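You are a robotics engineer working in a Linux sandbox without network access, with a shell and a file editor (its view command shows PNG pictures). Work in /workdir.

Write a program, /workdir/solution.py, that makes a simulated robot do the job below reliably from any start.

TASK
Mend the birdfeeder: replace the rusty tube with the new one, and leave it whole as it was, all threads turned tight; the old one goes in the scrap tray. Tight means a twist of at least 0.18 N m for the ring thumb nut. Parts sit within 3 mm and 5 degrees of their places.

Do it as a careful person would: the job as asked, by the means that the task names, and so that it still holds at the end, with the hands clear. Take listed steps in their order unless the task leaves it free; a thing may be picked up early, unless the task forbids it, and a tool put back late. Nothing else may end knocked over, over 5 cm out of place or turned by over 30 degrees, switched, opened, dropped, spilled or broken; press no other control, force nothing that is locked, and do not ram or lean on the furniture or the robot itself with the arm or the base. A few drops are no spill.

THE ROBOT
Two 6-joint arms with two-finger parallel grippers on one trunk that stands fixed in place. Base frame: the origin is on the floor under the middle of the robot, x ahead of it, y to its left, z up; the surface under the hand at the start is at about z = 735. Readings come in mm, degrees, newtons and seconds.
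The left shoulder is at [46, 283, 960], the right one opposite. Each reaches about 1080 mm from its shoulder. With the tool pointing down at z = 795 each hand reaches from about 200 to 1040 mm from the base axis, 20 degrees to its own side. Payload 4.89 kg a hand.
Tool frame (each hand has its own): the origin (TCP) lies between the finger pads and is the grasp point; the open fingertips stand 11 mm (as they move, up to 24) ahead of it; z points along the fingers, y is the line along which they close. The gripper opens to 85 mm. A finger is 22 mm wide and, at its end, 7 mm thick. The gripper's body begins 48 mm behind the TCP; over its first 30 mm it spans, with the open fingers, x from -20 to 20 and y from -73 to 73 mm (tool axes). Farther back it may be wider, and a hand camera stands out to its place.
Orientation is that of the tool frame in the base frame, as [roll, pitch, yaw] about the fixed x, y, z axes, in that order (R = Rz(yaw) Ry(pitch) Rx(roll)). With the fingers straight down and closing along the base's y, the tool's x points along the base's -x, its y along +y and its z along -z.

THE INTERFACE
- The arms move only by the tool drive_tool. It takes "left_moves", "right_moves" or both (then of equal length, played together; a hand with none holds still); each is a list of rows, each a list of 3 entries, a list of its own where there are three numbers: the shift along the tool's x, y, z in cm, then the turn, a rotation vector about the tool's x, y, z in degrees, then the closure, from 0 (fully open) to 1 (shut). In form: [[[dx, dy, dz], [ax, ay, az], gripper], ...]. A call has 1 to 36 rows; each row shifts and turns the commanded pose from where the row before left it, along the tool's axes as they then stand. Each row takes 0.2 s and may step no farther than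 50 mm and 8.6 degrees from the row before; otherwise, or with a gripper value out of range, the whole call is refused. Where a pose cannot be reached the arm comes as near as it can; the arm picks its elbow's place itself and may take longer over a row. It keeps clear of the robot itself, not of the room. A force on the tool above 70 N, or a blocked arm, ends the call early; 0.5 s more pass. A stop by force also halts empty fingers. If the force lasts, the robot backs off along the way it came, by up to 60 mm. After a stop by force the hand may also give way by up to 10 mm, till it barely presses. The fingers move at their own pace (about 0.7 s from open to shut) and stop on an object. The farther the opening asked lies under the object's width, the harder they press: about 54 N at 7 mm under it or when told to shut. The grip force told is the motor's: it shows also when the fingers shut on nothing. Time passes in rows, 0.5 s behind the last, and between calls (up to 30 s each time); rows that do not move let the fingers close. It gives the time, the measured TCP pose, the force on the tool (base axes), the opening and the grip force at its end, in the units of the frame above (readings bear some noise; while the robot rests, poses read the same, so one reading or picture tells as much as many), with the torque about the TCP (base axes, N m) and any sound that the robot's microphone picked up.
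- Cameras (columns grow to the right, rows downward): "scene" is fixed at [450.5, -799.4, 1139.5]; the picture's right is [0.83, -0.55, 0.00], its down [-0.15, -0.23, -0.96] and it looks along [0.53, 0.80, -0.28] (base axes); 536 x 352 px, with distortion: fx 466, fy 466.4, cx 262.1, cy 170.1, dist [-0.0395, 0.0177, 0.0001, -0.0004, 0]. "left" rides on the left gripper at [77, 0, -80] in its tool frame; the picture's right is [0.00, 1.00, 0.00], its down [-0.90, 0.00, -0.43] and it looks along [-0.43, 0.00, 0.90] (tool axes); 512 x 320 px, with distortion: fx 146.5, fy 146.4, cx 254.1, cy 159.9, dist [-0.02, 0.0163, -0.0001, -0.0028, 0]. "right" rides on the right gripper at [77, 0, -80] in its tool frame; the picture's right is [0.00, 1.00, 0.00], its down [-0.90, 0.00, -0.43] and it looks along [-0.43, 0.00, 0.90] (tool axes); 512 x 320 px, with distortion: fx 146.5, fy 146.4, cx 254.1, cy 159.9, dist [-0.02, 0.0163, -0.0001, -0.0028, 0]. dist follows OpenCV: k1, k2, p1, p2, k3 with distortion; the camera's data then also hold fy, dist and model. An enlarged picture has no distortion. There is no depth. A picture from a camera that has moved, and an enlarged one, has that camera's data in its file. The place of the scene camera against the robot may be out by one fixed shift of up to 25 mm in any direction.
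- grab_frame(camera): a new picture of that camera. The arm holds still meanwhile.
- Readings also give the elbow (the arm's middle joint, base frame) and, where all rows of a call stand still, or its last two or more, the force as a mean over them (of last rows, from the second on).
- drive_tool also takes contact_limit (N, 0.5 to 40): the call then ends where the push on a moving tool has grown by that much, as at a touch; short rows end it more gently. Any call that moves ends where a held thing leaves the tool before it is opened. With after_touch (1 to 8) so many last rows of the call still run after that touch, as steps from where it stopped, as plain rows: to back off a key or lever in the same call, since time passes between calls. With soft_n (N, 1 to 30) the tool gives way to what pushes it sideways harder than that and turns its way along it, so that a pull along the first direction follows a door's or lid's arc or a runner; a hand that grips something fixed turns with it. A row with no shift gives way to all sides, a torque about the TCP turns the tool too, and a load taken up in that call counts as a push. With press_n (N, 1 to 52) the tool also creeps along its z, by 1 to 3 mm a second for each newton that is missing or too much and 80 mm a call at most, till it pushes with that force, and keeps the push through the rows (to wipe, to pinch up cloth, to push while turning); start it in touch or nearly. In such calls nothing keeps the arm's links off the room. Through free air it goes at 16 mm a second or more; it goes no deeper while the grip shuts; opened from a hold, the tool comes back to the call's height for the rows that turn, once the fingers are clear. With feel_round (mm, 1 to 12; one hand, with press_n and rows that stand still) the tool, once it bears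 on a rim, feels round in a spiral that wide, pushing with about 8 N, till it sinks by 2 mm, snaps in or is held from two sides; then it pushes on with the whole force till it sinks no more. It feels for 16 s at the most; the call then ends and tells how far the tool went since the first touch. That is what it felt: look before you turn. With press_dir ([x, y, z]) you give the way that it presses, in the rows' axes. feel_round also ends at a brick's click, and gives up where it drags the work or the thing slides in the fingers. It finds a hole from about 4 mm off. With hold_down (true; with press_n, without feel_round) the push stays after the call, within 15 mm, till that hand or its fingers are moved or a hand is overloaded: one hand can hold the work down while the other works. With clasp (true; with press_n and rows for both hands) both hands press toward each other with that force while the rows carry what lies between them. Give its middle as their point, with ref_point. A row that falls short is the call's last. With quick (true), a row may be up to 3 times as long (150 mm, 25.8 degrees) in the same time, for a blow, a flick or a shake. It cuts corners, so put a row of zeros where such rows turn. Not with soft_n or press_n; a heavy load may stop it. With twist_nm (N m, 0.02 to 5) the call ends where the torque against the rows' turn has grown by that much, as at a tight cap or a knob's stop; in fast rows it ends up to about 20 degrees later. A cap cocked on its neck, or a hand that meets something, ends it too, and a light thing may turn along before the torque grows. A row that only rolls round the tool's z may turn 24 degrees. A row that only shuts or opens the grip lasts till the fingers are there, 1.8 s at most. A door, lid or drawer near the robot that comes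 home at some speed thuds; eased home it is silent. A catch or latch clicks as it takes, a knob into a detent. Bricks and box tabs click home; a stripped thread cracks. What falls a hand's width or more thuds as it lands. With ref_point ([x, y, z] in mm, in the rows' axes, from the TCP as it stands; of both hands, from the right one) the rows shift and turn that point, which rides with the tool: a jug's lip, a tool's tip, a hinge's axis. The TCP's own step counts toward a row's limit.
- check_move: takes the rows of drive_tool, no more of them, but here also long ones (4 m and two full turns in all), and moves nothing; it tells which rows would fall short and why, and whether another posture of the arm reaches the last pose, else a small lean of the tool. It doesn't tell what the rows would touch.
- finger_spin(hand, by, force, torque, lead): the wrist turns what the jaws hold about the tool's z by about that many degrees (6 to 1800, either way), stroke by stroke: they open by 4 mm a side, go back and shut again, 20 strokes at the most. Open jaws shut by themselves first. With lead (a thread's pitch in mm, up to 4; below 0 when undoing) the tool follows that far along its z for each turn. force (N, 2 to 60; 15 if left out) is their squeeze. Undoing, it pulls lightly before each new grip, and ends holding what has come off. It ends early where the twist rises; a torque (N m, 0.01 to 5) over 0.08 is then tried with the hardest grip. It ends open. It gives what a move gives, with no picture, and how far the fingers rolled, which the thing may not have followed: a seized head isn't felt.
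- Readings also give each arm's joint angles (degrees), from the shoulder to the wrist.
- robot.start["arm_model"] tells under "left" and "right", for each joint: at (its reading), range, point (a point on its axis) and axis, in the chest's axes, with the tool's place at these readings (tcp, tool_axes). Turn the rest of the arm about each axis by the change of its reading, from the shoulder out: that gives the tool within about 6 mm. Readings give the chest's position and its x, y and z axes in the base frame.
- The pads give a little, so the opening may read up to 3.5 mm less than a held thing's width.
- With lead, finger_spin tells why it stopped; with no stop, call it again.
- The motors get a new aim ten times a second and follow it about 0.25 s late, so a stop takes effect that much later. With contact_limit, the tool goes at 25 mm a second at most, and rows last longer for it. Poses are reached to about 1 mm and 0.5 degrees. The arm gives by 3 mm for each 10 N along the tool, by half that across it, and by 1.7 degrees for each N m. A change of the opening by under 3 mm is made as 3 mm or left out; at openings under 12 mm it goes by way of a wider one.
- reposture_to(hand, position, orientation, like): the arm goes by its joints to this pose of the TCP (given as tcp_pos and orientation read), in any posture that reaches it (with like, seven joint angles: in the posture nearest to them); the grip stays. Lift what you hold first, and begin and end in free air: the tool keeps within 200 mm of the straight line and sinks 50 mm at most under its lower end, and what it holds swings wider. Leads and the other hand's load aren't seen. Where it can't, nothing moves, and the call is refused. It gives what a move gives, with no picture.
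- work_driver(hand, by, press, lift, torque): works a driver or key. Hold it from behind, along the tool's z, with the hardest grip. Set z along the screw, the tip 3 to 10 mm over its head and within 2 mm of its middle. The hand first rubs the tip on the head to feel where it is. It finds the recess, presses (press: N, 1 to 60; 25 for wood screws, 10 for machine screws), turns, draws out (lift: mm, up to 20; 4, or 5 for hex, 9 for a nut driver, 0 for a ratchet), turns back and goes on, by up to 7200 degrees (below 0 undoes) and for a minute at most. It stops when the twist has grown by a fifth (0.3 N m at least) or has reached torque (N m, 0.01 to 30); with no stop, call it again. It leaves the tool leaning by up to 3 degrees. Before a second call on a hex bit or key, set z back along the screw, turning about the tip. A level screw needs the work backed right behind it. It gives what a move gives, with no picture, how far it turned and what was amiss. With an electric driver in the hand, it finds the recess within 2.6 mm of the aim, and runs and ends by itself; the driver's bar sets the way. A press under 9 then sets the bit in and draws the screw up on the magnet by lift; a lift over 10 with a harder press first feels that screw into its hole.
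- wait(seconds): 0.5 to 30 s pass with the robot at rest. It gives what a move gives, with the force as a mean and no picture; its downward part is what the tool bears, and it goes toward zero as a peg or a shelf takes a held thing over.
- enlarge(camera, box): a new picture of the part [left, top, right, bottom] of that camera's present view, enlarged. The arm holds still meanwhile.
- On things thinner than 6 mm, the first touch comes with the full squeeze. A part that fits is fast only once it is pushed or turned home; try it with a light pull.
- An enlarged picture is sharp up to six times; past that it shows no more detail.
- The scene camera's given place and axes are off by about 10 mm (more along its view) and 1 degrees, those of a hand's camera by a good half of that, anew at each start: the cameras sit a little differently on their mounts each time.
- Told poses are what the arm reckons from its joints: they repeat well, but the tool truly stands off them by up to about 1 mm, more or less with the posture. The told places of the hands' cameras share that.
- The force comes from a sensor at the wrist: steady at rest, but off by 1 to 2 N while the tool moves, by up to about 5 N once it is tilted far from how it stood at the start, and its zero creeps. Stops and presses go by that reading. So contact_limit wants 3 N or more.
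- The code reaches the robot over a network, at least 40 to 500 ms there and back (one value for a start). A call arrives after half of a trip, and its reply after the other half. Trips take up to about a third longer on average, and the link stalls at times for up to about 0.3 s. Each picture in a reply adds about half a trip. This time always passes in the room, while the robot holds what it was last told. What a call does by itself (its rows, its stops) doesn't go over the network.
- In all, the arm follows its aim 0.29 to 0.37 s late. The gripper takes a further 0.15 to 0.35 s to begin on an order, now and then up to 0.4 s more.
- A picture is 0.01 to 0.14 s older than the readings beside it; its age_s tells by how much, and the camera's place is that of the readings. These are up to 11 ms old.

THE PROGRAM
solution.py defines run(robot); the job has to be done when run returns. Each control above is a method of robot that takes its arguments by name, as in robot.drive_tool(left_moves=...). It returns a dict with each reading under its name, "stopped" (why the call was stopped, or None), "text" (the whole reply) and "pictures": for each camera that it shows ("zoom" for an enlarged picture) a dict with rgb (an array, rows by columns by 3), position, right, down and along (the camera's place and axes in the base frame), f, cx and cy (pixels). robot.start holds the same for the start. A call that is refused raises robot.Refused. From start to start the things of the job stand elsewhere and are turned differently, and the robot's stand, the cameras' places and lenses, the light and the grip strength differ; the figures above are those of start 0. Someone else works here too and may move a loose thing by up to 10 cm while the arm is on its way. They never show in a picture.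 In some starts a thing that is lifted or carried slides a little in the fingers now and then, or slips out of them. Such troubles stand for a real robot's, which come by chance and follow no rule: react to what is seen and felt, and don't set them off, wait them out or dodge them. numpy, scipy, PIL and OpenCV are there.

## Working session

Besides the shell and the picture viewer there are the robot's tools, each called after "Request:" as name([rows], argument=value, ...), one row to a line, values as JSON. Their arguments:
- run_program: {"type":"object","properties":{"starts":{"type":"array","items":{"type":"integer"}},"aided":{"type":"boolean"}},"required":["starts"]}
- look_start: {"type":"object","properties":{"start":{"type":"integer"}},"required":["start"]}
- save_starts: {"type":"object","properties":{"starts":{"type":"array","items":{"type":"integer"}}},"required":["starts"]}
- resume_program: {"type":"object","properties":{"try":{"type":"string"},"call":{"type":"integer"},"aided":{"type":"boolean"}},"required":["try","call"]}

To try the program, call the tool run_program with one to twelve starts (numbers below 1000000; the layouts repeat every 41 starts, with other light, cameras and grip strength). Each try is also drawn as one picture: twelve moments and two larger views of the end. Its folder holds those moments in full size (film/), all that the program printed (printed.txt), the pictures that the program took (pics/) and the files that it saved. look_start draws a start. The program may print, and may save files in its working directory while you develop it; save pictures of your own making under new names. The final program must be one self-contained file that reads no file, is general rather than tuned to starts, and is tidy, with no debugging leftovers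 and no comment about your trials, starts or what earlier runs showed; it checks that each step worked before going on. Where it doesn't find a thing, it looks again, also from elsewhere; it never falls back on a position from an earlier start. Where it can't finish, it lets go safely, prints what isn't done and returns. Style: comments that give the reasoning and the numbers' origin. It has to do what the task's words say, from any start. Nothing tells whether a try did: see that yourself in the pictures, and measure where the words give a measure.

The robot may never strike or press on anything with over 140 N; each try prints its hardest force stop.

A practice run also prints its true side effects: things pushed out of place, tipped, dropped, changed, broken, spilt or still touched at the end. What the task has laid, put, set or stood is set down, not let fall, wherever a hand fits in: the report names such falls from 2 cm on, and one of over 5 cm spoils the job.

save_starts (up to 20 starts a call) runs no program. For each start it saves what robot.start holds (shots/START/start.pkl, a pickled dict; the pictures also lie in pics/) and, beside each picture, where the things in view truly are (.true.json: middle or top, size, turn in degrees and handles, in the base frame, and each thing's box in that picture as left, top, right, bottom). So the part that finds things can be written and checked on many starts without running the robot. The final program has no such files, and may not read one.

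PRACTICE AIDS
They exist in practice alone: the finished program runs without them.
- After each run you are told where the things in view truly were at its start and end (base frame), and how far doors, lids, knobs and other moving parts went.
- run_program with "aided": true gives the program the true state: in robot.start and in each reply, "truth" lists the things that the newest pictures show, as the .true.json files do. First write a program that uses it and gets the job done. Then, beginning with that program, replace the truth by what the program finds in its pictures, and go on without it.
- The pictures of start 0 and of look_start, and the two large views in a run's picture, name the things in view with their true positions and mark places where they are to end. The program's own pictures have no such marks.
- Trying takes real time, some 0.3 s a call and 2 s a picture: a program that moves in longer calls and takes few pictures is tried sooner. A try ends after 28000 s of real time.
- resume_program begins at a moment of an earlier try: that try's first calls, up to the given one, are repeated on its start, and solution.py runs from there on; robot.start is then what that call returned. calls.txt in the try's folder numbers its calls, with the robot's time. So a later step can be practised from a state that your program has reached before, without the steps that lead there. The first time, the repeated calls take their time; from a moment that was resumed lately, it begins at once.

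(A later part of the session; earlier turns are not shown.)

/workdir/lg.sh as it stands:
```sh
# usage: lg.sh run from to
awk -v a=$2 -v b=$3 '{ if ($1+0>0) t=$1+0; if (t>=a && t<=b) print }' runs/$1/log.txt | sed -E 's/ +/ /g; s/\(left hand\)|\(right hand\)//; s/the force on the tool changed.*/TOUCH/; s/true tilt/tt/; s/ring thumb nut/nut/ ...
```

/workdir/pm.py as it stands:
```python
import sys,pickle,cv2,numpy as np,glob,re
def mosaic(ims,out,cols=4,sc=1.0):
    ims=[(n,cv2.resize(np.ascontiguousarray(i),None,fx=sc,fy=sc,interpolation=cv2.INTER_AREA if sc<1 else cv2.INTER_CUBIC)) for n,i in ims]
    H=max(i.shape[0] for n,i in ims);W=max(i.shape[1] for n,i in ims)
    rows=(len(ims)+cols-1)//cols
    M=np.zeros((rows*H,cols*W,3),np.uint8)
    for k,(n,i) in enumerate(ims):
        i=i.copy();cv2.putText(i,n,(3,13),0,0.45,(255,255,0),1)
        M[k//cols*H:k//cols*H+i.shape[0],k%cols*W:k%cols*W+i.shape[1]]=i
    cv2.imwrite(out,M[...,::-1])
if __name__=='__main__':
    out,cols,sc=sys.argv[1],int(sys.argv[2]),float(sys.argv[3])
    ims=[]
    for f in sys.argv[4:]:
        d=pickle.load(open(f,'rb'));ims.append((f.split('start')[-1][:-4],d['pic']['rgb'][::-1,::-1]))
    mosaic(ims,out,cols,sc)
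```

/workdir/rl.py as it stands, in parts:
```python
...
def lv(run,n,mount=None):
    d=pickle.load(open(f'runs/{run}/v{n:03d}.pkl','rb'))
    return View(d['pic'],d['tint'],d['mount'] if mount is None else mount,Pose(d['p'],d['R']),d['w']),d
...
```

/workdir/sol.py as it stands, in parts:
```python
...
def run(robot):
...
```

Request:
run_program(starts=[1,2,3,5,7,10,11,12], aided=true)

```text
start 1: the program ran to its end; ended at 1019 s after 581 calls; force stops 0; side effects: none; picture: runs/018_start1/film.png
truly, at the start (base frame, mm): new tube middle [822.0, 311.0, 771.0], turned 136.0 degrees; feeder roof middle [850.0, 100.0, 844.0], turned -90.0 degrees; spacer bead middle [850.0, 100.0, 866.0], turned -90.0 degrees; ring thumb nut middle [850.0, 100.0, 893.0], turned -90.0 degrees; rusty tube middle [850.0, 100.0, 782.0], turned -90.0 degrees; scrap top [875.0, -190.0, 739.0], turned -90.0 degrees; scrap tray middle [875.0, -190.0, 752.0], turned -90.0 degrees
truly, at the end (base frame, mm): new tube middle [850.0, 100.0, 782.0], turned 125.0 degrees; feeder roof middle [850.0, 100.0, 844.0], turned 39.0 degrees; spacer bead middle [850.0, 99.0, 866.0], turned -94.0 degrees; ring thumb nut middle [850.0, 100.0, 893.0], turned -120.0 degrees; rusty tube middle [874.0, -190.0, 775.0], turned -116.0 degrees; scrap top [875.0, -190.0, 739.0], turned -90.0 degrees
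Trying again: the roof slipped from the fingers.
Trying again: the rusty tube slipped from the fingers.
Trying again: the brass collar slipped from the fingers.
Trying again: the ring thumb nut slipped from the fingers.
Trying again: the ring thumb nut slipped from the fingers.
Done: the feeder is whole with its new tube, and the rusty one is in the tray.

start 2: the program ran to its end; ended at 517 s after 277 calls; force stops 0; side effects: none; picture: runs/018_start2/film.png
truly, at the start (base frame, mm): new tube middle [860.0, 270.0, 771.0], turned -18.0 degrees; feeder roof middle [850.0, 100.0, 844.0], turned -90.0 degrees; spacer bead middle [850.0, 100.0, 866.0], turned -90.0 degrees; ring thumb nut middle [850.0, 100.0, 893.0], turned -90.0 degrees; rusty tube middle [850.0, 100.0, 782.0], turned -90.0 degrees; scrap top [875.0, -190.0, 739.0], turned -90.0 degrees
truly, at the end (base frame, mm): new tube middle [850.0, 100.0, 782.0], turned -27.0 degrees; brass collar middle [850.0, 100.0, 820.0], turned -91.0 degrees; feeder roof middle [786.0, 199.0, 750.0], turned 160.0 degrees; spacer bead middle [707.0, 54.0, 742.0], turned -90.0 degrees; ring thumb nut middle [695.0, 138.0, 755.0], turned 170.0 degrees; rusty tube middle [875.0, -190.0, 775.0], turned -111.0 degrees; scrap top [875.0, -190.0, 739.0], turned -90.0 degrees
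Trying again: the roof slipped from the fingers.
Stopped: the roof lies where no hand gets at it. Not done: put on the roof, put on the spacer bead, put on the ring thumb nut, tighten the nut.

start 3: the program ran to its end; ended at 783 s after 491 calls; force stops 0; side effects: none; picture: runs/018_start3/film.png
truly, at the start (base frame, mm): new tube middle [818.0, 398.0, 771.0], turned -45.0 degrees; feeder roof middle [750.0, 100.0, 844.0], turned -90.0 degrees; spacer bead middle [750.0, 100.0, 866.0], turned -90.0 degrees; ring thumb nut middle [750.0, 100.0, 893.0], turned -90.0 degrees; rusty tube middle [750.0, 100.0, 782.0], turned -90.0 degrees; scrap top [775.0, -190.0, 739.0], turned -90.0 degrees; scrap tray middle [775.0, -190.0, 752.0], turned -90.0 degrees
truly, at the end (base frame, mm): new tube middle [750.0, 99.0, 782.0], turned -74.0 degrees; feeder roof middle [751.0, 100.0, 844.0], turned -116.0 degrees; spacer bead middle [750.0, 100.0, 866.0], turned -88.0 degrees; ring thumb nut middle [750.0, 100.0, 893.0], turned 61.0 degrees; rusty tube middle [775.0, -190.0, 775.0], turned -60.0 degrees; scrap top [775.0, -190.0, 739.0], turned -90.0 degrees
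Trying again: the ring thumb nut slipped from the fingers.
Trying again: the rusty tube slipped from the fingers.
Trying again: the roof slipped from the fingers.
Trying again: the spacer bead is not where it was.
Done: the feeder is whole with its new tube, and the rusty one is in the tray.

start 5: the program ran to its end; ended at 588 s after 408 calls; force stops 0; side effects: none; picture: runs/018_start5/film.png
truly, at the start (base frame, mm): new tube middle [727.0, 285.0, 771.0], turned -156.0 degrees; feeder roof middle [800.0, 150.0, 844.0], turned -90.0 degrees; spacer bead middle [800.0, 150.0, 866.0], turned -90.0 degrees; ring thumb nut middle [800.0, 150.0, 893.0], turned -90.0 degrees; rusty tube middle [800.0, 150.0, 782.0], turned -90.0 degrees; scrap top [825.0, -140.0, 739.0], turned -90.0 degrees; scrap tray middle [825.0, -140.0, 752.0], turned -90.0 degrees
truly, at the end (base frame, mm): new tube middle [798.0, 148.0, 782.0], turned -168.0 degrees; feeder roof middle [799.0, 148.0, 844.0], turned -96.0 degrees; spacer bead middle [798.0, 149.0, 866.0], turned -92.0 degrees; ring thumb nut middle [798.0, 148.0, 893.0], turned -121.0 degrees; rusty tube middle [825.0, -140.0, 775.0], turned -100.0 degrees; scrap top [825.0, -140.0, 739.0], turned -90.0 degrees
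Done: the feeder is whole with its new tube, and the rusty one is in the tray.

start 7: the program ran to its end; ended at 1049 s after 584 calls; force stops 0; side effects: none; picture: runs/018_start7/film.png
truly, at the start (base frame, mm): new tube middle [833.0, 220.0, 771.0], turned 52.0 degrees; feeder roof middle [800.0, 50.0, 844.0], turned -90.0 degrees; spacer bead middle [800.0, 50.0, 866.0], turned -90.0 degrees; ring thumb nut middle [800.0, 50.0, 893.0], turned -90.0 degrees; rusty tube middle [800.0, 50.0, 782.0], turned -90.0 degrees; scrap top [825.0, -240.0, 739.0], turned -90.0 degrees; birdfeeder dish middle [800.0, 50.0, 809.0], turned -90.0 degrees
truly, at the end (base frame, mm): 
Trying again: the rusty tube slipped from the fingers.
Trying again: the brass collar slipped from the fingers.
Trying again: the brass collar does not stand where it was set down.
Trying again: the ring thumb nut slipped from the fingers.
Done: the feeder is whole with its new tube, and the rusty one is in the tray.

start 10: the program ran to its end; ended at 886 s after 529 calls; force stops 0; side effects: none; picture: runs/018_start10/film.png
truly, at the start (base frame, mm): new tube middle [730.0, 125.0, 771.0], turned 136.0 degrees; feeder roof middle [800.0, -50.0, 844.0], turned -90.0 degrees; spacer bead middle [800.0, -50.0, 866.0], turned -90.0 degrees; ring thumb nut middle [800.0, -50.0, 893.0], turned -90.0 degrees; rusty tube middle [800.0, -50.0, 782.0], turned -90.0 degrees; scrap top [825.0, -340.0, 739.0], turned -90.0 degrees; scrap tray middle [825.0, -340.0, 752.0], turned -90.0 degrees
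truly, at the end (base frame, mm): new tube middle [800.0, -50.0, 782.0], turned -151.0 degrees; feeder roof middle [800.0, -50.0, 844.0], turned -90.0 degrees; spacer bead middle [799.0, -50.0, 866.0], turned -45.0 degrees; ring thumb nut middle [799.0, -50.0, 893.0], turned -90.0 degrees; rusty tube middle [824.0, -340.0, 775.0], turned -110.0 degrees; scrap top [825.0, -340.0, 739.0], turned -90.0 degrees
Trying again: the brass collar slipped from the fingers.
Trying again: the new tube is not where it was.
Trying again: the new tube slipped from the fingers.
Trying again: the spacer bead slipped from the fingers.
Done: the feeder is whole with its new tube, and the rusty one is in the tray.

start 11: the program ran to its end; ended at 665 s after 436 calls; force stops 0; side effects: none; picture: runs/018_start11/film.png
truly, at the start (base frame, mm): new tube middle [581.0, 294.0, 771.0], turned -166.0 degrees; feeder roof middle [700.0, 150.0, 844.0], turned -90.0 degrees; spacer bead middle [700.0, 150.0, 866.0], turned -90.0 degrees; ring thumb nut middle [700.0, 150.0, 893.0], turned -90.0 degrees; rusty tube middle [700.0, 150.0, 782.0], turned -90.0 degrees; scrap top [725.0, -140.0, 739.0], turned -90.0 degrees; scrap tray middle [725.0, -140.0, 752.0], turned -90.0 degrees; leaflet middle [928.0, 423.0, 868.0], turned -93.0 degrees; birdfeeder dish middle [700.0, 150.0, 809.0], turned -90.0 degrees
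truly, at the end (base frame, mm): new tube middle [701.0, 150.0, 782.0], turned -176.0 degrees; brass collar middle [703.0, 134.0, 827.0], turned -59.0 degrees; feeder roof middle [710.0, 243.0, 770.0], turned -91.0 degrees; spacer bead middle [551.0, 150.0, 742.0], turned -91.0 degrees; ring thumb nut middle [486.0, 73.0, 748.0], turned 68.0 degrees; rusty tube middle [725.0, -140.0, 775.0], turned -109.0 degrees; scrap top [725.0, -140.0, 739.0], turned -90.0 degrees
Trying again: the ring thumb nut slipped from the fingers.
Trying again: the roof slipped from the fingers.
Trying again: the brass collar slipped from the fingers.
Stopped: too many moves went wrong. Not done: put on the brass collar, put on the roof, put on the spacer bead, put on the ring thumb nut, tighten the nut.

start 12: the program ran to its end; ended at 835 s after 492 calls; force stops 0; side effects: none; picture: runs/018_start12/film.png
truly, at the start (base frame, mm): new tube middle [700.0, 249.0, 771.0], turned 111.0 degrees; feeder roof middle [750.0, 50.0, 844.0], turned -90.0 degrees; spacer bead middle [750.0, 50.0, 866.0], turned -90.0 degrees; ring thumb nut middle [750.0, 50.0, 893.0], turned -90.0 degrees; rusty tube middle [750.0, 50.0, 782.0], turned -90.0 degrees; scrap top [775.0, -240.0, 739.0], turned -90.0 degrees; scrap tray middle [775.0, -240.0, 752.0], turned -90.0 degrees
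truly, at the end (base frame, mm): new tube middle [838.0, 210.0, 771.0], turned 100.0 degrees; brass collar middle [610.0, 150.0, 744.0], turned -98.0 degrees; feeder roof middle [598.0, -79.0, 750.0], turned -103.0 degrees; spacer bead middle [748.0, -9.0, 753.0], turned -15.0 degrees; ring thumb nut middle [586.0, 54.0, 755.0], turned 160.0 degrees; rusty tube middle [775.0, -240.0, 775.0], turned -115.0 degrees; scrap top [775.0, -240.0, 739.0], turned -90.0 degrees
Trying again: the brass collar slipped from the fingers.
Trying again: the rusty tube slipped from the fingers.
Trying again: the roof slipped from the fingers.
Trying again: the roof is not where it was.
Trying again: the roof slipped from the fingers.
Trying again: the spacer bead slipped from the fingers.
Stopped: the spacer bead lies where no hand gets at it. Not done: put on the new tube, put on the brass collar, put on the roof, put on the spacer bead, put on the ring thumb nut, tighten the nut.
```

```bash
cd /workdir; export OMP_NUM_THREADS=1; python sm.py 018; cat > ex.sh <<'E'
# best fit of every examine in a run, with prints
awk '{ if ($1+0>0) t=$1+0; if ($0 ~ /FIT.*examine/ || $1=="PRINT") print t, $0 }' runs/$1/log.txt | sed -E 's/ +/ /g; s/true tilt/tt/; s/fit_fallen<//; s/examine<find\S*//; s/ring thumb nut/nut/; s/spacer bead/bead/; s/brass collar/collar/; s/\[ /[/g; s/Trying again: //' | awk '$2=="PRINT"{if(pk!="")print best; pk=""; print; next} {k=$3; m=0; for(i=1;i<=NF;i++) if($i=="match") m=$(i+1); if(k!=pk&&pk!="")print best; if(k!=pk||m>bm){bm=m;best=$0}; pk=k} END{if(pk!="")print best}' | cut -c1-150
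E
for s in 2 11 12; do echo == $s; sh ex.sh 018_start$s; done
```

```text
start1 1019s DONE Fmax 6 tight -105.7 -106.6 examines 67 | 284 INJECT ('ROOF', 'set_down', 45.0) [817.5 130.7 932.6] ; 286 heard: thud ; 286 the roof slipped from the fingers. ; 390 the rusty tube slipped from the fingers. ; 503 INJECT ('COLLAR', 'put_on', -60.0) [812.  146.1 920.7] ; 504 heard: thud ; 504 the brass collar slipped from the fingers. ; 661 INJECT ('NUT', 'put_on', -40.0) [810.  108.  937.8] ; 663 the ring thumb nut slipped from the fingers. ; 787 the ring thumb nut slipped from the fingers.
start2 517s FAIL Fmax 6 tight examines 18 | 331 INJECT ('ROOF', 'set_down', 25.0) [833.5 120.5 933.4] ; 333 the roof slipped from the fingers. ; 510 Stopped: the roof lies where no hand gets at it. Not done: put on the roof, put on the spacer bead, put on the
start3 783s DONE Fmax 6 tight -103.3 -104.9 examines 41 | 214 INJECT ('NUT', 'set_down', 50.0) [699.5 100.6 936.5] ; 216 heard: thud ; 216 the ring thumb nut slipped from the fingers. ; 355 INJECT ('OLD_TUBE', 'scrap', 50.0) [751.7  50.4 956.7] ; 356 heard: thud ; 356 the rusty tube slipped from the fingers. ; 495 INJECT ('ROOF', 'put_on', -60.0) [707.5 140.1 932.7] ; 497 the roof slipped from the fingers. ; 551 the spacer bead is not where it was.
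start5 588s DONE Fmax 6 tight -109.6 -110.5 examines 12 | 
start7 1049s DONE Fmax 6 tight -109.8 -112.6 examines 58 | 354 INJECT ('OLD_TUBE', 'scrap', 85.0) [802.2 -33.4 957.1] ; 355 heard: thud ; 355 the rusty tube slipped from the fingers. ; 513 INJECT ('COLLAR', 'put_on', -45.0) [770.6  14.4 920.9] ; 515 the brass collar slipped from the fingers. ; 605 the brass collar does not stand where it was set down. ; 741 INJECT ('NUT', 'put_on', -10.0) [790.8  48.6 937.8] ; 742 heard: thud ; 742 the ring thumb nut slipped from the fingers.
start10 886s DONE Fmax 6 tight 106.2 107.0 examines 54 | 335 INJECT ('COLLAR', 'set_down', 30.0) [781.7 -73.9 921. ] ; 337 the brass collar slipped from the fingers. ; 426 the new tube is not where it was. ; 505 INJECT ('NEW_TUBE', 'put_on', -20.0) [782.3 -31.  956.9] ; 506 heard: thud ; 506 the new tube slipped from the fingers. ; 636 INJECT ('BEAD', 'put_on', -50.0) [755.7 -74.7 920.4] ; 638 heard: thud ; 638 the spacer bead slipped from the fingers.
start11 665s FAIL Fmax 4 tight examines 51 | 251 INJECT ('NUT', 'set_down', 20.0) [680.2 150.5 936. ] ; 253 heard: thud ; 253 the ring thumb nut slipped from the fingers. ; 346 INJECT ('ROOF', 'set_down', 70.0) [706.7 220.5 934.1] ; 347 the roof slipped from the fingers. ; 499 INJECT ('COLLAR', 'put_on', -15.0) [690.  139.3 921.7] ; 500 the brass collar slipped from the fingers. ; 659 Stopped: too many moves went wrong. Not done: put on the brass collar, put on the roof, put on the spacer bead
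start12 835s FAIL Fmax 5 tight examines 32 | 316 INJECT ('COLLAR', 'set_down', 70.0) [685.   75.2 921.8] ; 318 heard: thud ; 318 the brass collar slipped from the fingers. ; 394 the rusty tube slipped from the fingers. ; 514 FEEL row 1 (left hand): it sank and bears again, or is held from two sides; the commanded pose  ; 537 INJECT ('ROOF', 'put_on', -15.0) [739.3  41.4 931.5] ; 538 the roof slipped from the fingers. ; 574 the roof is not where it was. ; 639 the roof slipped from the fingers. ; 713 INJECT ('BEAD', 'put_on', -70.0) [690.2  85.7 920. ] ; 715 heard: thud ; 715 the spacer bead slipped from the fingers. ; 826 Stopped: the spacer bead lies where no hand gets at it. Not done: put on the new tube, put on the brass collar
== 2
100.4 FIT v20+3  new tube [1086.3 255. 819. ] tilt 100.8 yaw 166 match 0.16 err [215.9 -48.7 41.3] tt 0 yaw -18.0 #9
130.9 FIT v24+3  new tube [860.2 270.9 735. ] tilt 0.0 yaw 0 match 0.69 err [0.2 0.9 0. ] tt 0 yaw -18.0 #11
330.9 PRINT INJECT ('ROOF', 'set_down', 25.0) [833.5 120.5 933.4]
332.9 PRINT the roof slipped from the fingers.
347.1 FIT v49+3  roof [783.9 200.5 763.1] tilt 174.8 yaw -133 match 0.96 err [-1.3 0.5 -1.4] tt 176 yaw 160.0 #47
509.6 PRINT Stopped: the roof lies where no hand gets at it. Not done: put on the roof, put on the bead, put on the nut, tighten the nut.
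== 11
93.6 FIT v20+3  new tube [921.3 283.7 793.2] tilt 92.8 yaw -4 match 0.20 err [338. -46.1 20.5] tt 0 yaw -166.0 #11
122.7 FIT v24+3  new tube [581.5 294.2 735. ] tilt 0.0 yaw 0 match 0.80 err [0.5 0.2 0. ] tt 0 yaw -166.0 #14
250.9 PRINT INJECT ('NUT', 'set_down', 20.0) [680.2 150.5 936. ]
252.6 PRINT the nut slipped from the fingers.
269.9 FIT v41+3  nut [699.8 150.3 873. ] tilt 0.0 yaw -0 match 0.00 err [213.8 77.3 145.1] tt 90 yaw 68.0 #35
296.8 FIT v46+3  nut [504.7 65.7 747.9] tilt 89.0 yaw 67 match 0.96 err [0.1 0.2 0.3] tt 90 yaw 68.0 #47
345.7 PRINT INJECT ('ROOF', 'set_down', 70.0) [706.7 220.5 934.1]
347.1 PRINT the roof slipped from the fingers.
360.5 FIT v56+3  roof [709.9 237.4 757.3] tilt 23.7 yaw 112 match 0.91 err [0.1 0.2 0.5] tt 23 yaw -91.0 #65
498.8 PRINT INJECT ('COLLAR', 'put_on', -15.0) [690. 139.3 921.7]
500.2 PRINT the collar slipped from the fingers.
513.4 FIT v81+3  collar [703.3 134.6 817.9] tilt 0.5 yaw 18 match 0.76 err [0.2 0.6 0.3] tt 0 yaw -59.0 #103
658.9 PRINT Stopped: too many moves went wrong. Not done: put on the collar, put on the roof, put on the bead, put on the nut, tighten the nut.
== 12
94.3 FIT v20+3  new tube [700.9 249.2 735. ] tilt 0.0 yaw 0 match 0.78 err [0.9 0.2 0. ] tt 0 yaw 111.0 #6
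316.5 PRINT INJECT ('COLLAR', 'set_down', 70.0) [685. 75.2 921.8]
318 PRINT the collar slipped from the fingers.
331.9 FIT v49+3  collar [692.9 71.7 754.2] tilt 23.1 yaw -65 match 0.80 err [0.4 0.5 -0.1] tt 22 yaw -96.0 #47
393.6 PRINT the rusty tube slipped from the fingers.
408.1 FIT v62+3  rusty tube [749.7 50.1 746. ] tilt 0.0 yaw 0 match 0.69 err [-0.3 0.1 0. ] tt 0 yaw -96.0 #63
536.8 PRINT INJECT ('ROOF', 'put_on', -15.0) [739.3 41.4 931.5]
538.4 PRINT the roof slipped from the fingers.
552.2 FIT v92+3  roof [736.8 53.4 830. ] tilt 0.0 yaw 0 match 0.14 err [37.8 -18.6 43.5] tt 68 yaw -94.0 #94
574 PRINT the roof is not where it was.
590 FIT v101+3  roof [737.6 53.6 830. ] tilt 0.0 yaw 0 match 0.15 err [38.6 -18.4 43.5] tt 68 yaw -94.0 #100
639.4 PRINT the roof slipped from the fingers.
653.7 FIT v116+3  roof [650.1 85.6 753.5] tilt 161.4 yaw -101 match 0.95 err [8.6 -1.6 -25.2] tt 18 yaw -85.0 #113
713.1 PRINT INJECT ('BEAD', 'put_on', -70.0) [690.2 85.7 920. ]
714.6 PRINT the bead slipped from the fingers.
728.2 FIT v132+3  bead [743.8 -11.6 757.5] tilt 126.0 yaw -78 match 0.67 err [0.6 0.5 0.4] tt 180 yaw -15.0 #138
825.9 PRINT Stopped: the bead lies where no hand gets at it. Not done: put on the new tube, put on the collar, put on the roof, put on the spacer bead
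```

```bash
cd /workdir; export OMP_NUM_THREADS=1; sh lg.sh 018_start11 513 540 | grep -v "hover\|fit_fallen" | cut -c1-150 | head -30; echo; sh lg.sh 018_start12 552 715 | grep -v "hover\|fit_fallen\|settle\|see_dish" | cut -c1-160
```

```text
 FIT v81+3 examine<find<recover collar [703.9 138. 811. ] tilt 0.0 yaw 0 match 0.24 err [0.9 4. -6.6] tt 0 yaw -59.0 #100
 FIT v85+0 see<confirm<recover roof [710.5 237.8 757.2] tilt 23.7 yaw 112 match 0.98 err [0.6 0.7 0.5] tt 23 yaw -91.0 #111
 527.9 l travel<take<step n8 [669.7 141.7 925.3] [-179.6 50.9 168.8] F [-1.7 -0.3 1. ] Mz 0.09 w 76.9 0.1 j 1.4 
 FIT v86+0 see<take<step collar [698.4 136. 842.4] tilt 175.9 yaw 18 match 0.54 err [-5.3 2.1 6. ] tt 0 yaw -59.0 #112
 529.5 l move<take<step n2 [663.7 143.6 866.7] [-179.5 50.9 168.8] F [-1.7 0.1 0.8] Mz 0.07 w 76.9 0.1 j 1.4 
 FIT v87+0 see<take<step collar [686.9 141.7 842.4] tilt 175.9 yaw 18 match 0.38 err [-16.8 7.8 6. ] tt 0 yaw -59.0 #113
 531.4 l move<rise<travel n2 [664. 143.5 925.1] [-179.5 50.8 168.8] F [-1.8 -0.4 0.2] Mz 0.13 w 76.9 0.0 j 1.4 
 532.5 l travel<take<step n1 [652.1 148.6 924.9] [-179.5 50.9 168.8] F [-1.7 -0.4 0.7] Mz 0.12 w 76.9 0.1 j 1.2 
 FIT v88+0 see<take<step collar [698.3 136. 842.4] tilt 175.9 yaw 18 match 0.56 err [-5.3 2. 6. ] tt 0 yaw -59.0 #114
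 534.3 l travel<take<step n1 [663.6 143.1 925.2] [-179.5 50.8 168.8] F [-2.2 -0.5 0.4] Mz 0.14 w 76.9 0.0 j 1.4 
 FIT v89+0 see<take<step collar [699.4 136. 842.4] tilt 175.9 yaw 18 match 0.60 err [-4.3 2.1 6. ] tt 0 yaw -59.0 #115
 535.9 l move<take<step n2 [664.6 143.5 866. ] [-179.5 50.9 168.8] F [-2.2 -0.4 1.2] Mz 0.12 w 76.9 0.1 j 1.4 
 FIT v90+0 see<take<step collar [705.7 133.3 842.4] tilt 175.9 yaw 18 match 0.40 err [2.1 -0.6 6. ] tt 0 yaw -59.0 #116
 537.8 l move<rise<travel n2 [664.6 143.4 925.1] [-179.5 50.9 168.8] F [-1.9 -0.1 -0.1] Mz 0.09 w 76.9 0.1 j 1.4 
 538.8 l travel<take<step n1 [670.3 140.7 925.3] [-179.5 50.9 168.8] F [-2.2 -0.2 0.4] Mz 0.11 w 76.9 0.1 j 1.5 
 FIT v91+0 see<take<step collar [698.5 136. 842.4] tilt 175.9 yaw 18 match 0.54 err [-5.2 2.1 6. ] tt 0 yaw -59.0 #117

 FIT v92+3 examine<find<recover roof [736.8 53.4 830. ] tilt 0.0 yaw 0 match 0.14 err [37.8 -18.6 43.5] tt 68 yaw -94.0 #94
 FIT v96+0 see<confirm<recover bead [621.7 125.3 735. ] tilt 0.0 yaw 0 match 1.00 err [-0.3 0.3 0. ] tt 0 yaw -90.0 #95
 562.7 l travel<take<step n5 [673.8 73.3 918.2] [176.4 13.2 168. ] F [-0.1 0.2 0.4] Mz -0.01 w 46.0 0.0 j 8.2 
 FIT v97+0 see<take<step roof [711.4 69.9 795.2] tilt 68.4 yaw 162 match 0.81 err [-1. -0.1 -0.5] tt 68 yaw -94.0 #96
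 564.5 l move<take<step n2 [673.3 72.4 865.4] [176.5 13.3 169.4] F [0. 0.3 -0.2] Mz -0.03 w 46.0 0.1 j 9.8 
 FIT v98+0 see<take<step roof [711.2 69.5 795.2] tilt 68.4 yaw 164 match 0.73 err [-1.2 -1. -0.5] tt 68 yaw -94.0 #97
 569.0 l probe<take<step n10 [683. 72.1 819.7] [176.5 13.3 171.5] F [-0.2 0.2 -0.4] Mz 0.0 w 46.0 0.0 j 11.7 
 FIT v99+0 see<take<step roof [698.2 65.4 795.2] tilt 68.4 yaw 157 match 0.62 err [-13.9 -3.5 -0.5] tt 68 yaw -94.0 #98
 570.9 l move<withdraw<take n3 [672.5 70.5 863.5] [176.5 13.4 171.5] F [0.4 0.1 -0.8] Mz -0.01 w 46.0 0.0 j 12.2 
 572.7 l move<rise<travel n2 [672.5 70.2 918.7] [176.5 13.3 171.5] F [-0.1 0.3 -0.8] Mz -0.03 w 46.0 0.1 j 12.2 
 574.0 l travel<take<step n2 [659.5 72.3 918.6] [176.6 13.7 165.1] F [-0.1 0. -0.3] Mz -0.02 w 46.0 0.0 j 5.6 
 FIT v100+0 see<take<step roof [699.2 64. 795.2] tilt 68.4 yaw 158 match 0.44 err [-13. -5.1 -0.5] tt 68 yaw -94.0 #99
PRINT Trying again: the roof is not where it was.
 576.0 l move<withdraw<let_go n3 [648.9 72.4 961.7] [176.6 13.7 165.1] F [0.1 0. -0.6] Mz -0.02 w 46.0 0.0 j 6.0 
 FIT v101+3 examine<find<recover roof [737.6 53.6 830. ] tilt 0.0 yaw 0 match 0.15 err [38.6 -18.4 43.5] tt 68 yaw -94.0 #100
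 FIT v105+0 see<confirm<recover bead [622. 125.3 735. ] tilt 0.0 yaw 0 match 1.00 err [0. 0.3 0. ] tt 0 yaw -90.0 #101
 FIT v106+0 see<confirm<recover nut [586.9 54.4 735. ] tilt 0.0 yaw 159 match 0.93 err [0.9 0.4 0.1] tt 0 yaw 160.0 #102
 602.1 l travel<take<step n5 [673.4 72.9 918.6] [176.6 13.3 168.2] F [-0.6 0. -0.3] Mz 0.0 w 46.0 0.0 j 8.3 
 FIT v107+0 see<take<step roof [712. 69.9 794.9] tilt 68.4 yaw 162 match 0.83 err [-0.3 0. -0.8] tt 68 yaw -94.0 #103
 603.8 l move<take<step n2 [673.4 72.9 865.6] [176.6 13.4 169.1] F [-0.4 0.1 0.4] Mz -0.01 w 46.0 0.1 j 9.3 
 FIT v108+0 see<take<step roof [711.9 69.5 794.9] tilt 68.4 yaw 163 match 0.70 err [-0.5 -0.7 -0.8] tt 68 yaw -94.0 #104
 608.2 l probe<take<step n10 [683.9 72.4 819.5] [176.6 13.3 170.5] F [0. 0. 0.1] Mz -0.02 w 46.0 0.0 j 10.6 
 FIT v109+0 see<take<step roof [709.7 67.9 794.9] tilt 68.4 yaw 173 match 0.73 err [-2.7 -4.5 -0.8] tt 68 yaw -94.0 #105
 610.1 l move<withdraw<take n3 [673.6 71.8 863.3] [176.6 13.4 170.5] F [-0.5 0. -0.2] Mz -0.03 w 46.0 0.1 j 10.9 
 612.0 l move<rise<travel n2 [673.5 71.7 918.8] [176.7 13.4 170.5] F [-0.2 0.3 -0.4] Mz -0.04 w 46.0 0.1 j 11.0 
 613.3 l travel<take<step n2 [671.6 63.5 918.6] [176.7 13.4 179.9] F [-0.4 0. -0.4] Mz -0.02 w 46.0 0.1 j 21.6 
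 FIT v110+0 see<take<step roof [712.2 70.1 794.9] tilt 68.4 yaw 161 match 0.89 err [-0.1 0.4 -0.8] tt 68 yaw -94.0 #106
 615.0 l move<take<step n2 [673.3 72.9 865.4] [176.6 13.3 167.9] F [-0.2 -0.1 -0.1] Mz 0.0 w 46.0 0.0 j 8.0 
 FIT v111+0 see<take<step roof [711.4 69. 794.9] tilt 68.4 yaw 165 match 0.55 err [-1. -1.7 -0.8] tt 68 yaw -94.0 #107
 619.5 l probe<take<step n10 [684.1 71. 819.5] [176.6 13.2 172.6] F [0.2 0. -0.2] Mz 0.0 w 46.0 0.0 j 12.8 
 FIT v112+0 see<take<step roof [709.3 65.7 794.9] tilt 68.4 yaw 177 match 0.69 err [-3.1 -8. -0.8] tt 68 yaw -94.0 #108
 621.4 l move<withdraw<take n3 [673.1 70.3 863.2] [176.7 13.4 172.6] F [0.1 0.2 -0.7] Mz -0.04 w 46.0 0.1 j 13.2 
 623.4 l move<rise<travel n2 [673.5 70.2 918.7] [176.7 13.5 172.6] F [-0.4 0.3 -0.5] Mz -0.02 w 46.0 0.1 j 13.2 
 624.8 l travel<take<step n3 [671.1 57.6 918.3] [176.7 13.4 -175.1] F [0.1 0.2 -0.3] Mz -0.01 w 46.0 0.0 j 27.4 
 FIT v113+0 see<take<step roof [712.4 70.1 794.9] tilt 68.4 yaw 161 match 0.88 err [0.1 0.4 -0.8] tt 68 yaw -94.0 #109
 626.7 l move<take<step n3 [674. 73.1 865.6] [176.7 13.3 168.3] F [0.2 0.4 0.1] Mz -0.02 w 46.0 0.2 j 8.5 
 FIT v114+0 see<take<step roof [711.8 69.4 794.9] tilt 68.4 yaw 163 match 0.62 err [-0.6 -0.9 -0.8] tt 68 yaw -94.0 #110
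 631.1 l probe<take<step n10 [684. 72.5 819.6] [176.7 13.3 171.1] F [-0.2 0. 0.1] Mz 0.0 w 46.0 0.0 j 11.2 
 FIT v115+0 see<take<step roof [709.7 68.6 794.9] tilt 68.4 yaw 170 match 0.63 err [-2.8 -3.3 -0.8] tt 68 yaw -94.0 #111
 633.9 l close<take<step n1 [683.4 72.5 820.5] [176.8 13.3 171. ] F [-2.8 0.7 3.1] Mz -0.06 w 24.0 49.6 j 11.1 
 635.8 l probe<take<step n5 [678.2 71.7 843.5] [176.7 13.2 171.1] F [0.7 0. -1.4] Mz -0.03 w 24.0 49.9 j 11.4 
 637.7 l move<rise<take n9 [677.7 72. 931.3] [176.7 13.3 171.1] F [-0.2 0. -0.3] Mz -0.03 w 0.0 40.2 j 11.4 row 7 : the held thing left the tool; the commanded 
 639.4 l open<release<move n1 [678.1 71.9 931.7] [176.7 13.3 171.1] F [0. 0.2 -0.4] Mz -0.01 w 46.0 0.0 j 11.4 
PRINT Trying again: the roof slipped from the fingers.
 FIT v116+3 examine<find<recover roof [668.8 76.5 830. ] tilt 0.0 yaw 0 match 0.12 err [22.8 -9.5 79.5] tt 18 yaw -85.0 #112
 FIT v120+0 see<confirm<recover bead [609.3 133.9 735. ] tilt 0.0 yaw 0 match 1.00 err [0.3 -0.1 0. ] tt 0 yaw -86.0 #123
 FIT v121+0 see<confirm<recover nut [586.6 54.1 735. ] tilt 0.0 yaw 161 match 0.90 err [0.6 0.1 0.1] tt 0 yaw 160.0 #124
 672.0 l travel<take<step n5 [631.4 89.6 918. ] [-179.1 18.6 168.6] F [-0.2 0.2 0.2] Mz -0.03 w 46.0 0.1 j 7.0 
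 FIT v122+0 see<take<step roof [650.7 85.3 752.6] tilt 18.6 yaw -101 match 0.91 err [0.2 0.5 1.3] tt 18 yaw -85.0 #125
 674.1 l move<take<step n4 [632.6 89.8 809.9] [-179.1 18.6 168.5] F [-0.2 0.2 0.4] Mz -0.02 w 46.0 0.0 j 7.0 
 FIT v123+0 see<take<step roof [650.7 85.5 752.6] tilt 18.6 yaw -101 match 0.89 err [0.3 0.6 1.3] tt 18 yaw -85.0 #126
 677.6 l probe<take<step n5 [638.3 88.4 789.9] [-179.1 18.6 169. ] F [-0.2 -0.2 0.6] Mz -0.02 w 46.0 0.1 j 7.5 
 FIT v124+0 see<take<step roof [650.6 85.7 752.6] tilt 18.6 yaw -101 match 0.79 err [0.1 0.8 1.3] tt 18 yaw -85.0 #127
 679.7 l close<take<step n1 [638.2 88.4 790. ] [-179.2 18.6 169. ] F [-0.2 -0.4 0.2] Mz 0.01 w 24.0 49.7 j 7.5 
 682.8 l move<rise<take n11 [638.7 88.6 949. ] [-179.1 18.6 169. ] F [-0.1 0. -1.8] Mz -0.04 w 24.0 49.6 j 7.5 
 684.6 l travel<put_on<step n4 [750.2 50.3 932.7] [-180. 0.1 160. ] F [0.5 0.5 -1. ] Mz 0.01 w 24.0 49.6 j -1.7 
 FIT v126+0 see_load<centre<put_on roof [750.3 50.6 892.7] tilt 0.1 yaw -110 match 0.84 err [0.3 0.6 -0.8] tt 1 yaw -93.0 #129
 FIT v126+0 see_load<centre<put_on roof [750.3 50.6 893.1] tilt 0.7 yaw -110 match 0.87 err [0.5 0.5 -0.4] tt 1 yaw -93.0 #130
 693.3 l probe<lower<put_on n26 [750. 49.4 870.6] [-180. 0.2 160. ] F [0.3 0.4 0.2] Mz 0.0 w 24.0 49.5 j -1.6 row 24 : TOUCH
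 695.0 l open<release<seat n1 [750. 49.4 870.7] [-180. 0.2 160. ] F [0.4 0.1 0. ] Mz 0.0 w 46.0 0.1 j -1.6 
 696.5 l move<withdraw<put_on n3 [749.9 49.3 916. ] [-180. -0.2 160. ] F [0.2 -0.3 -0.1] Mz -0.02 w 46.0 0.0 j -1.5 
 FIT v128+0 check_seat<put_on<step roof [750.6 49.4 829.9] tilt 0.0 yaw -110 match 0.90 err [0.6 0.4 0.4] tt 0 yaw -93.0 #132
 699.4 l travel<take<step n5 [609.1 134.1 915.1] [-179.9 -0.2 165.3] F [0.6 -0.2 0. ] Mz -0.01 w 43.2 0.0 j 0.3 
 FIT v129+0 see<take<step bead [609.4 134.2 735. ] tilt 0.0 yaw 0 match 1.00 err [0.4 0.2 0. ] tt 0 yaw -86.0 #133
 701.4 l move<take<step n4 [610. 134.8 781. ] [180. -0.3 165.3] F [0.4 0. 0.4] Mz 0.0 w 43.2 0.0 j 0.2 
 FIT v130+0 see<take<step bead [609.3 134.3 735. ] tilt 0.0 yaw 0 match 1.00 err [0.3 0.3 0. ] tt 0 yaw -86.0 #134
 705.7 l probe<take<step n4 [609.3 134. 761.1] [-179.8 0.2 165.3] F [0.6 -0.3 -0.1] Mz 0.01 w 43.2 0.0 j 0.2 
 FIT v131+0 see<take<step bead [609.5 134.5 735. ] tilt 0.0 yaw 0 match 1.00 err [0.5 0.5 0. ] tt 0 yaw -86.0 #135
 708.5 l close<take<step n1 [609.4 134. 761.3] [-179.8 0.2 165.3] F [0.7 -0.3 0.1] Mz 0.01 w 22.1 50.0 j 0.2 
 711.6 l move<rise<take n11 [608.4 134.1 920.9] [-179.9 -0.2 165.3] F [0.6 0. 0. ] Mz -0.02 w 22.1 49.5 j 0.3 
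 713.1 l travel<put_on<step n3 [690.2 85.7 920. ] [-180. 0.1 164.7] F [-0.1 0.3 -0.2] Mz 0.0 w 22.1 50.4 j 1.8 
PRINT INJECT ('BEAD', 'put_on', -70.0) [690.2 85.7 920. ]
 714.6 l open<release<travel n1 [690. 85.9 920. ] [-180. 0.1 164.7] F [-0.1 0. -0.4] Mz -0.01 w 44.9 0.1 j 1.8 heard: thud
PRINT Trying again: the bead slipped from the fingers.
```

```bash
cd /workdir; export OMP_NUM_THREADS=1; cat > vw.py <<'E'
# vw.py run:n0[:count] ... mosaic of views
from rl import *
ims=[]
for a in sys.argv[1:]:
    run,n0,*c=a.split(':')
    for n in range(int(n0),int(n0)+int(c[0] if c else 4)):
        v,d=lv(run,n);im=(255*(v.rgb/255)**0.8).astype(np.uint8)[::-1,::-1]
        ims.append((f'{run[4:]} {n}',im[:,66:446]))
mosaic(ims,'v/a.png',4,1)
E
python vw.py 018_start11:81 018_start12:92 018_start12:116 018_start12:132
```

```text
(no output)
```

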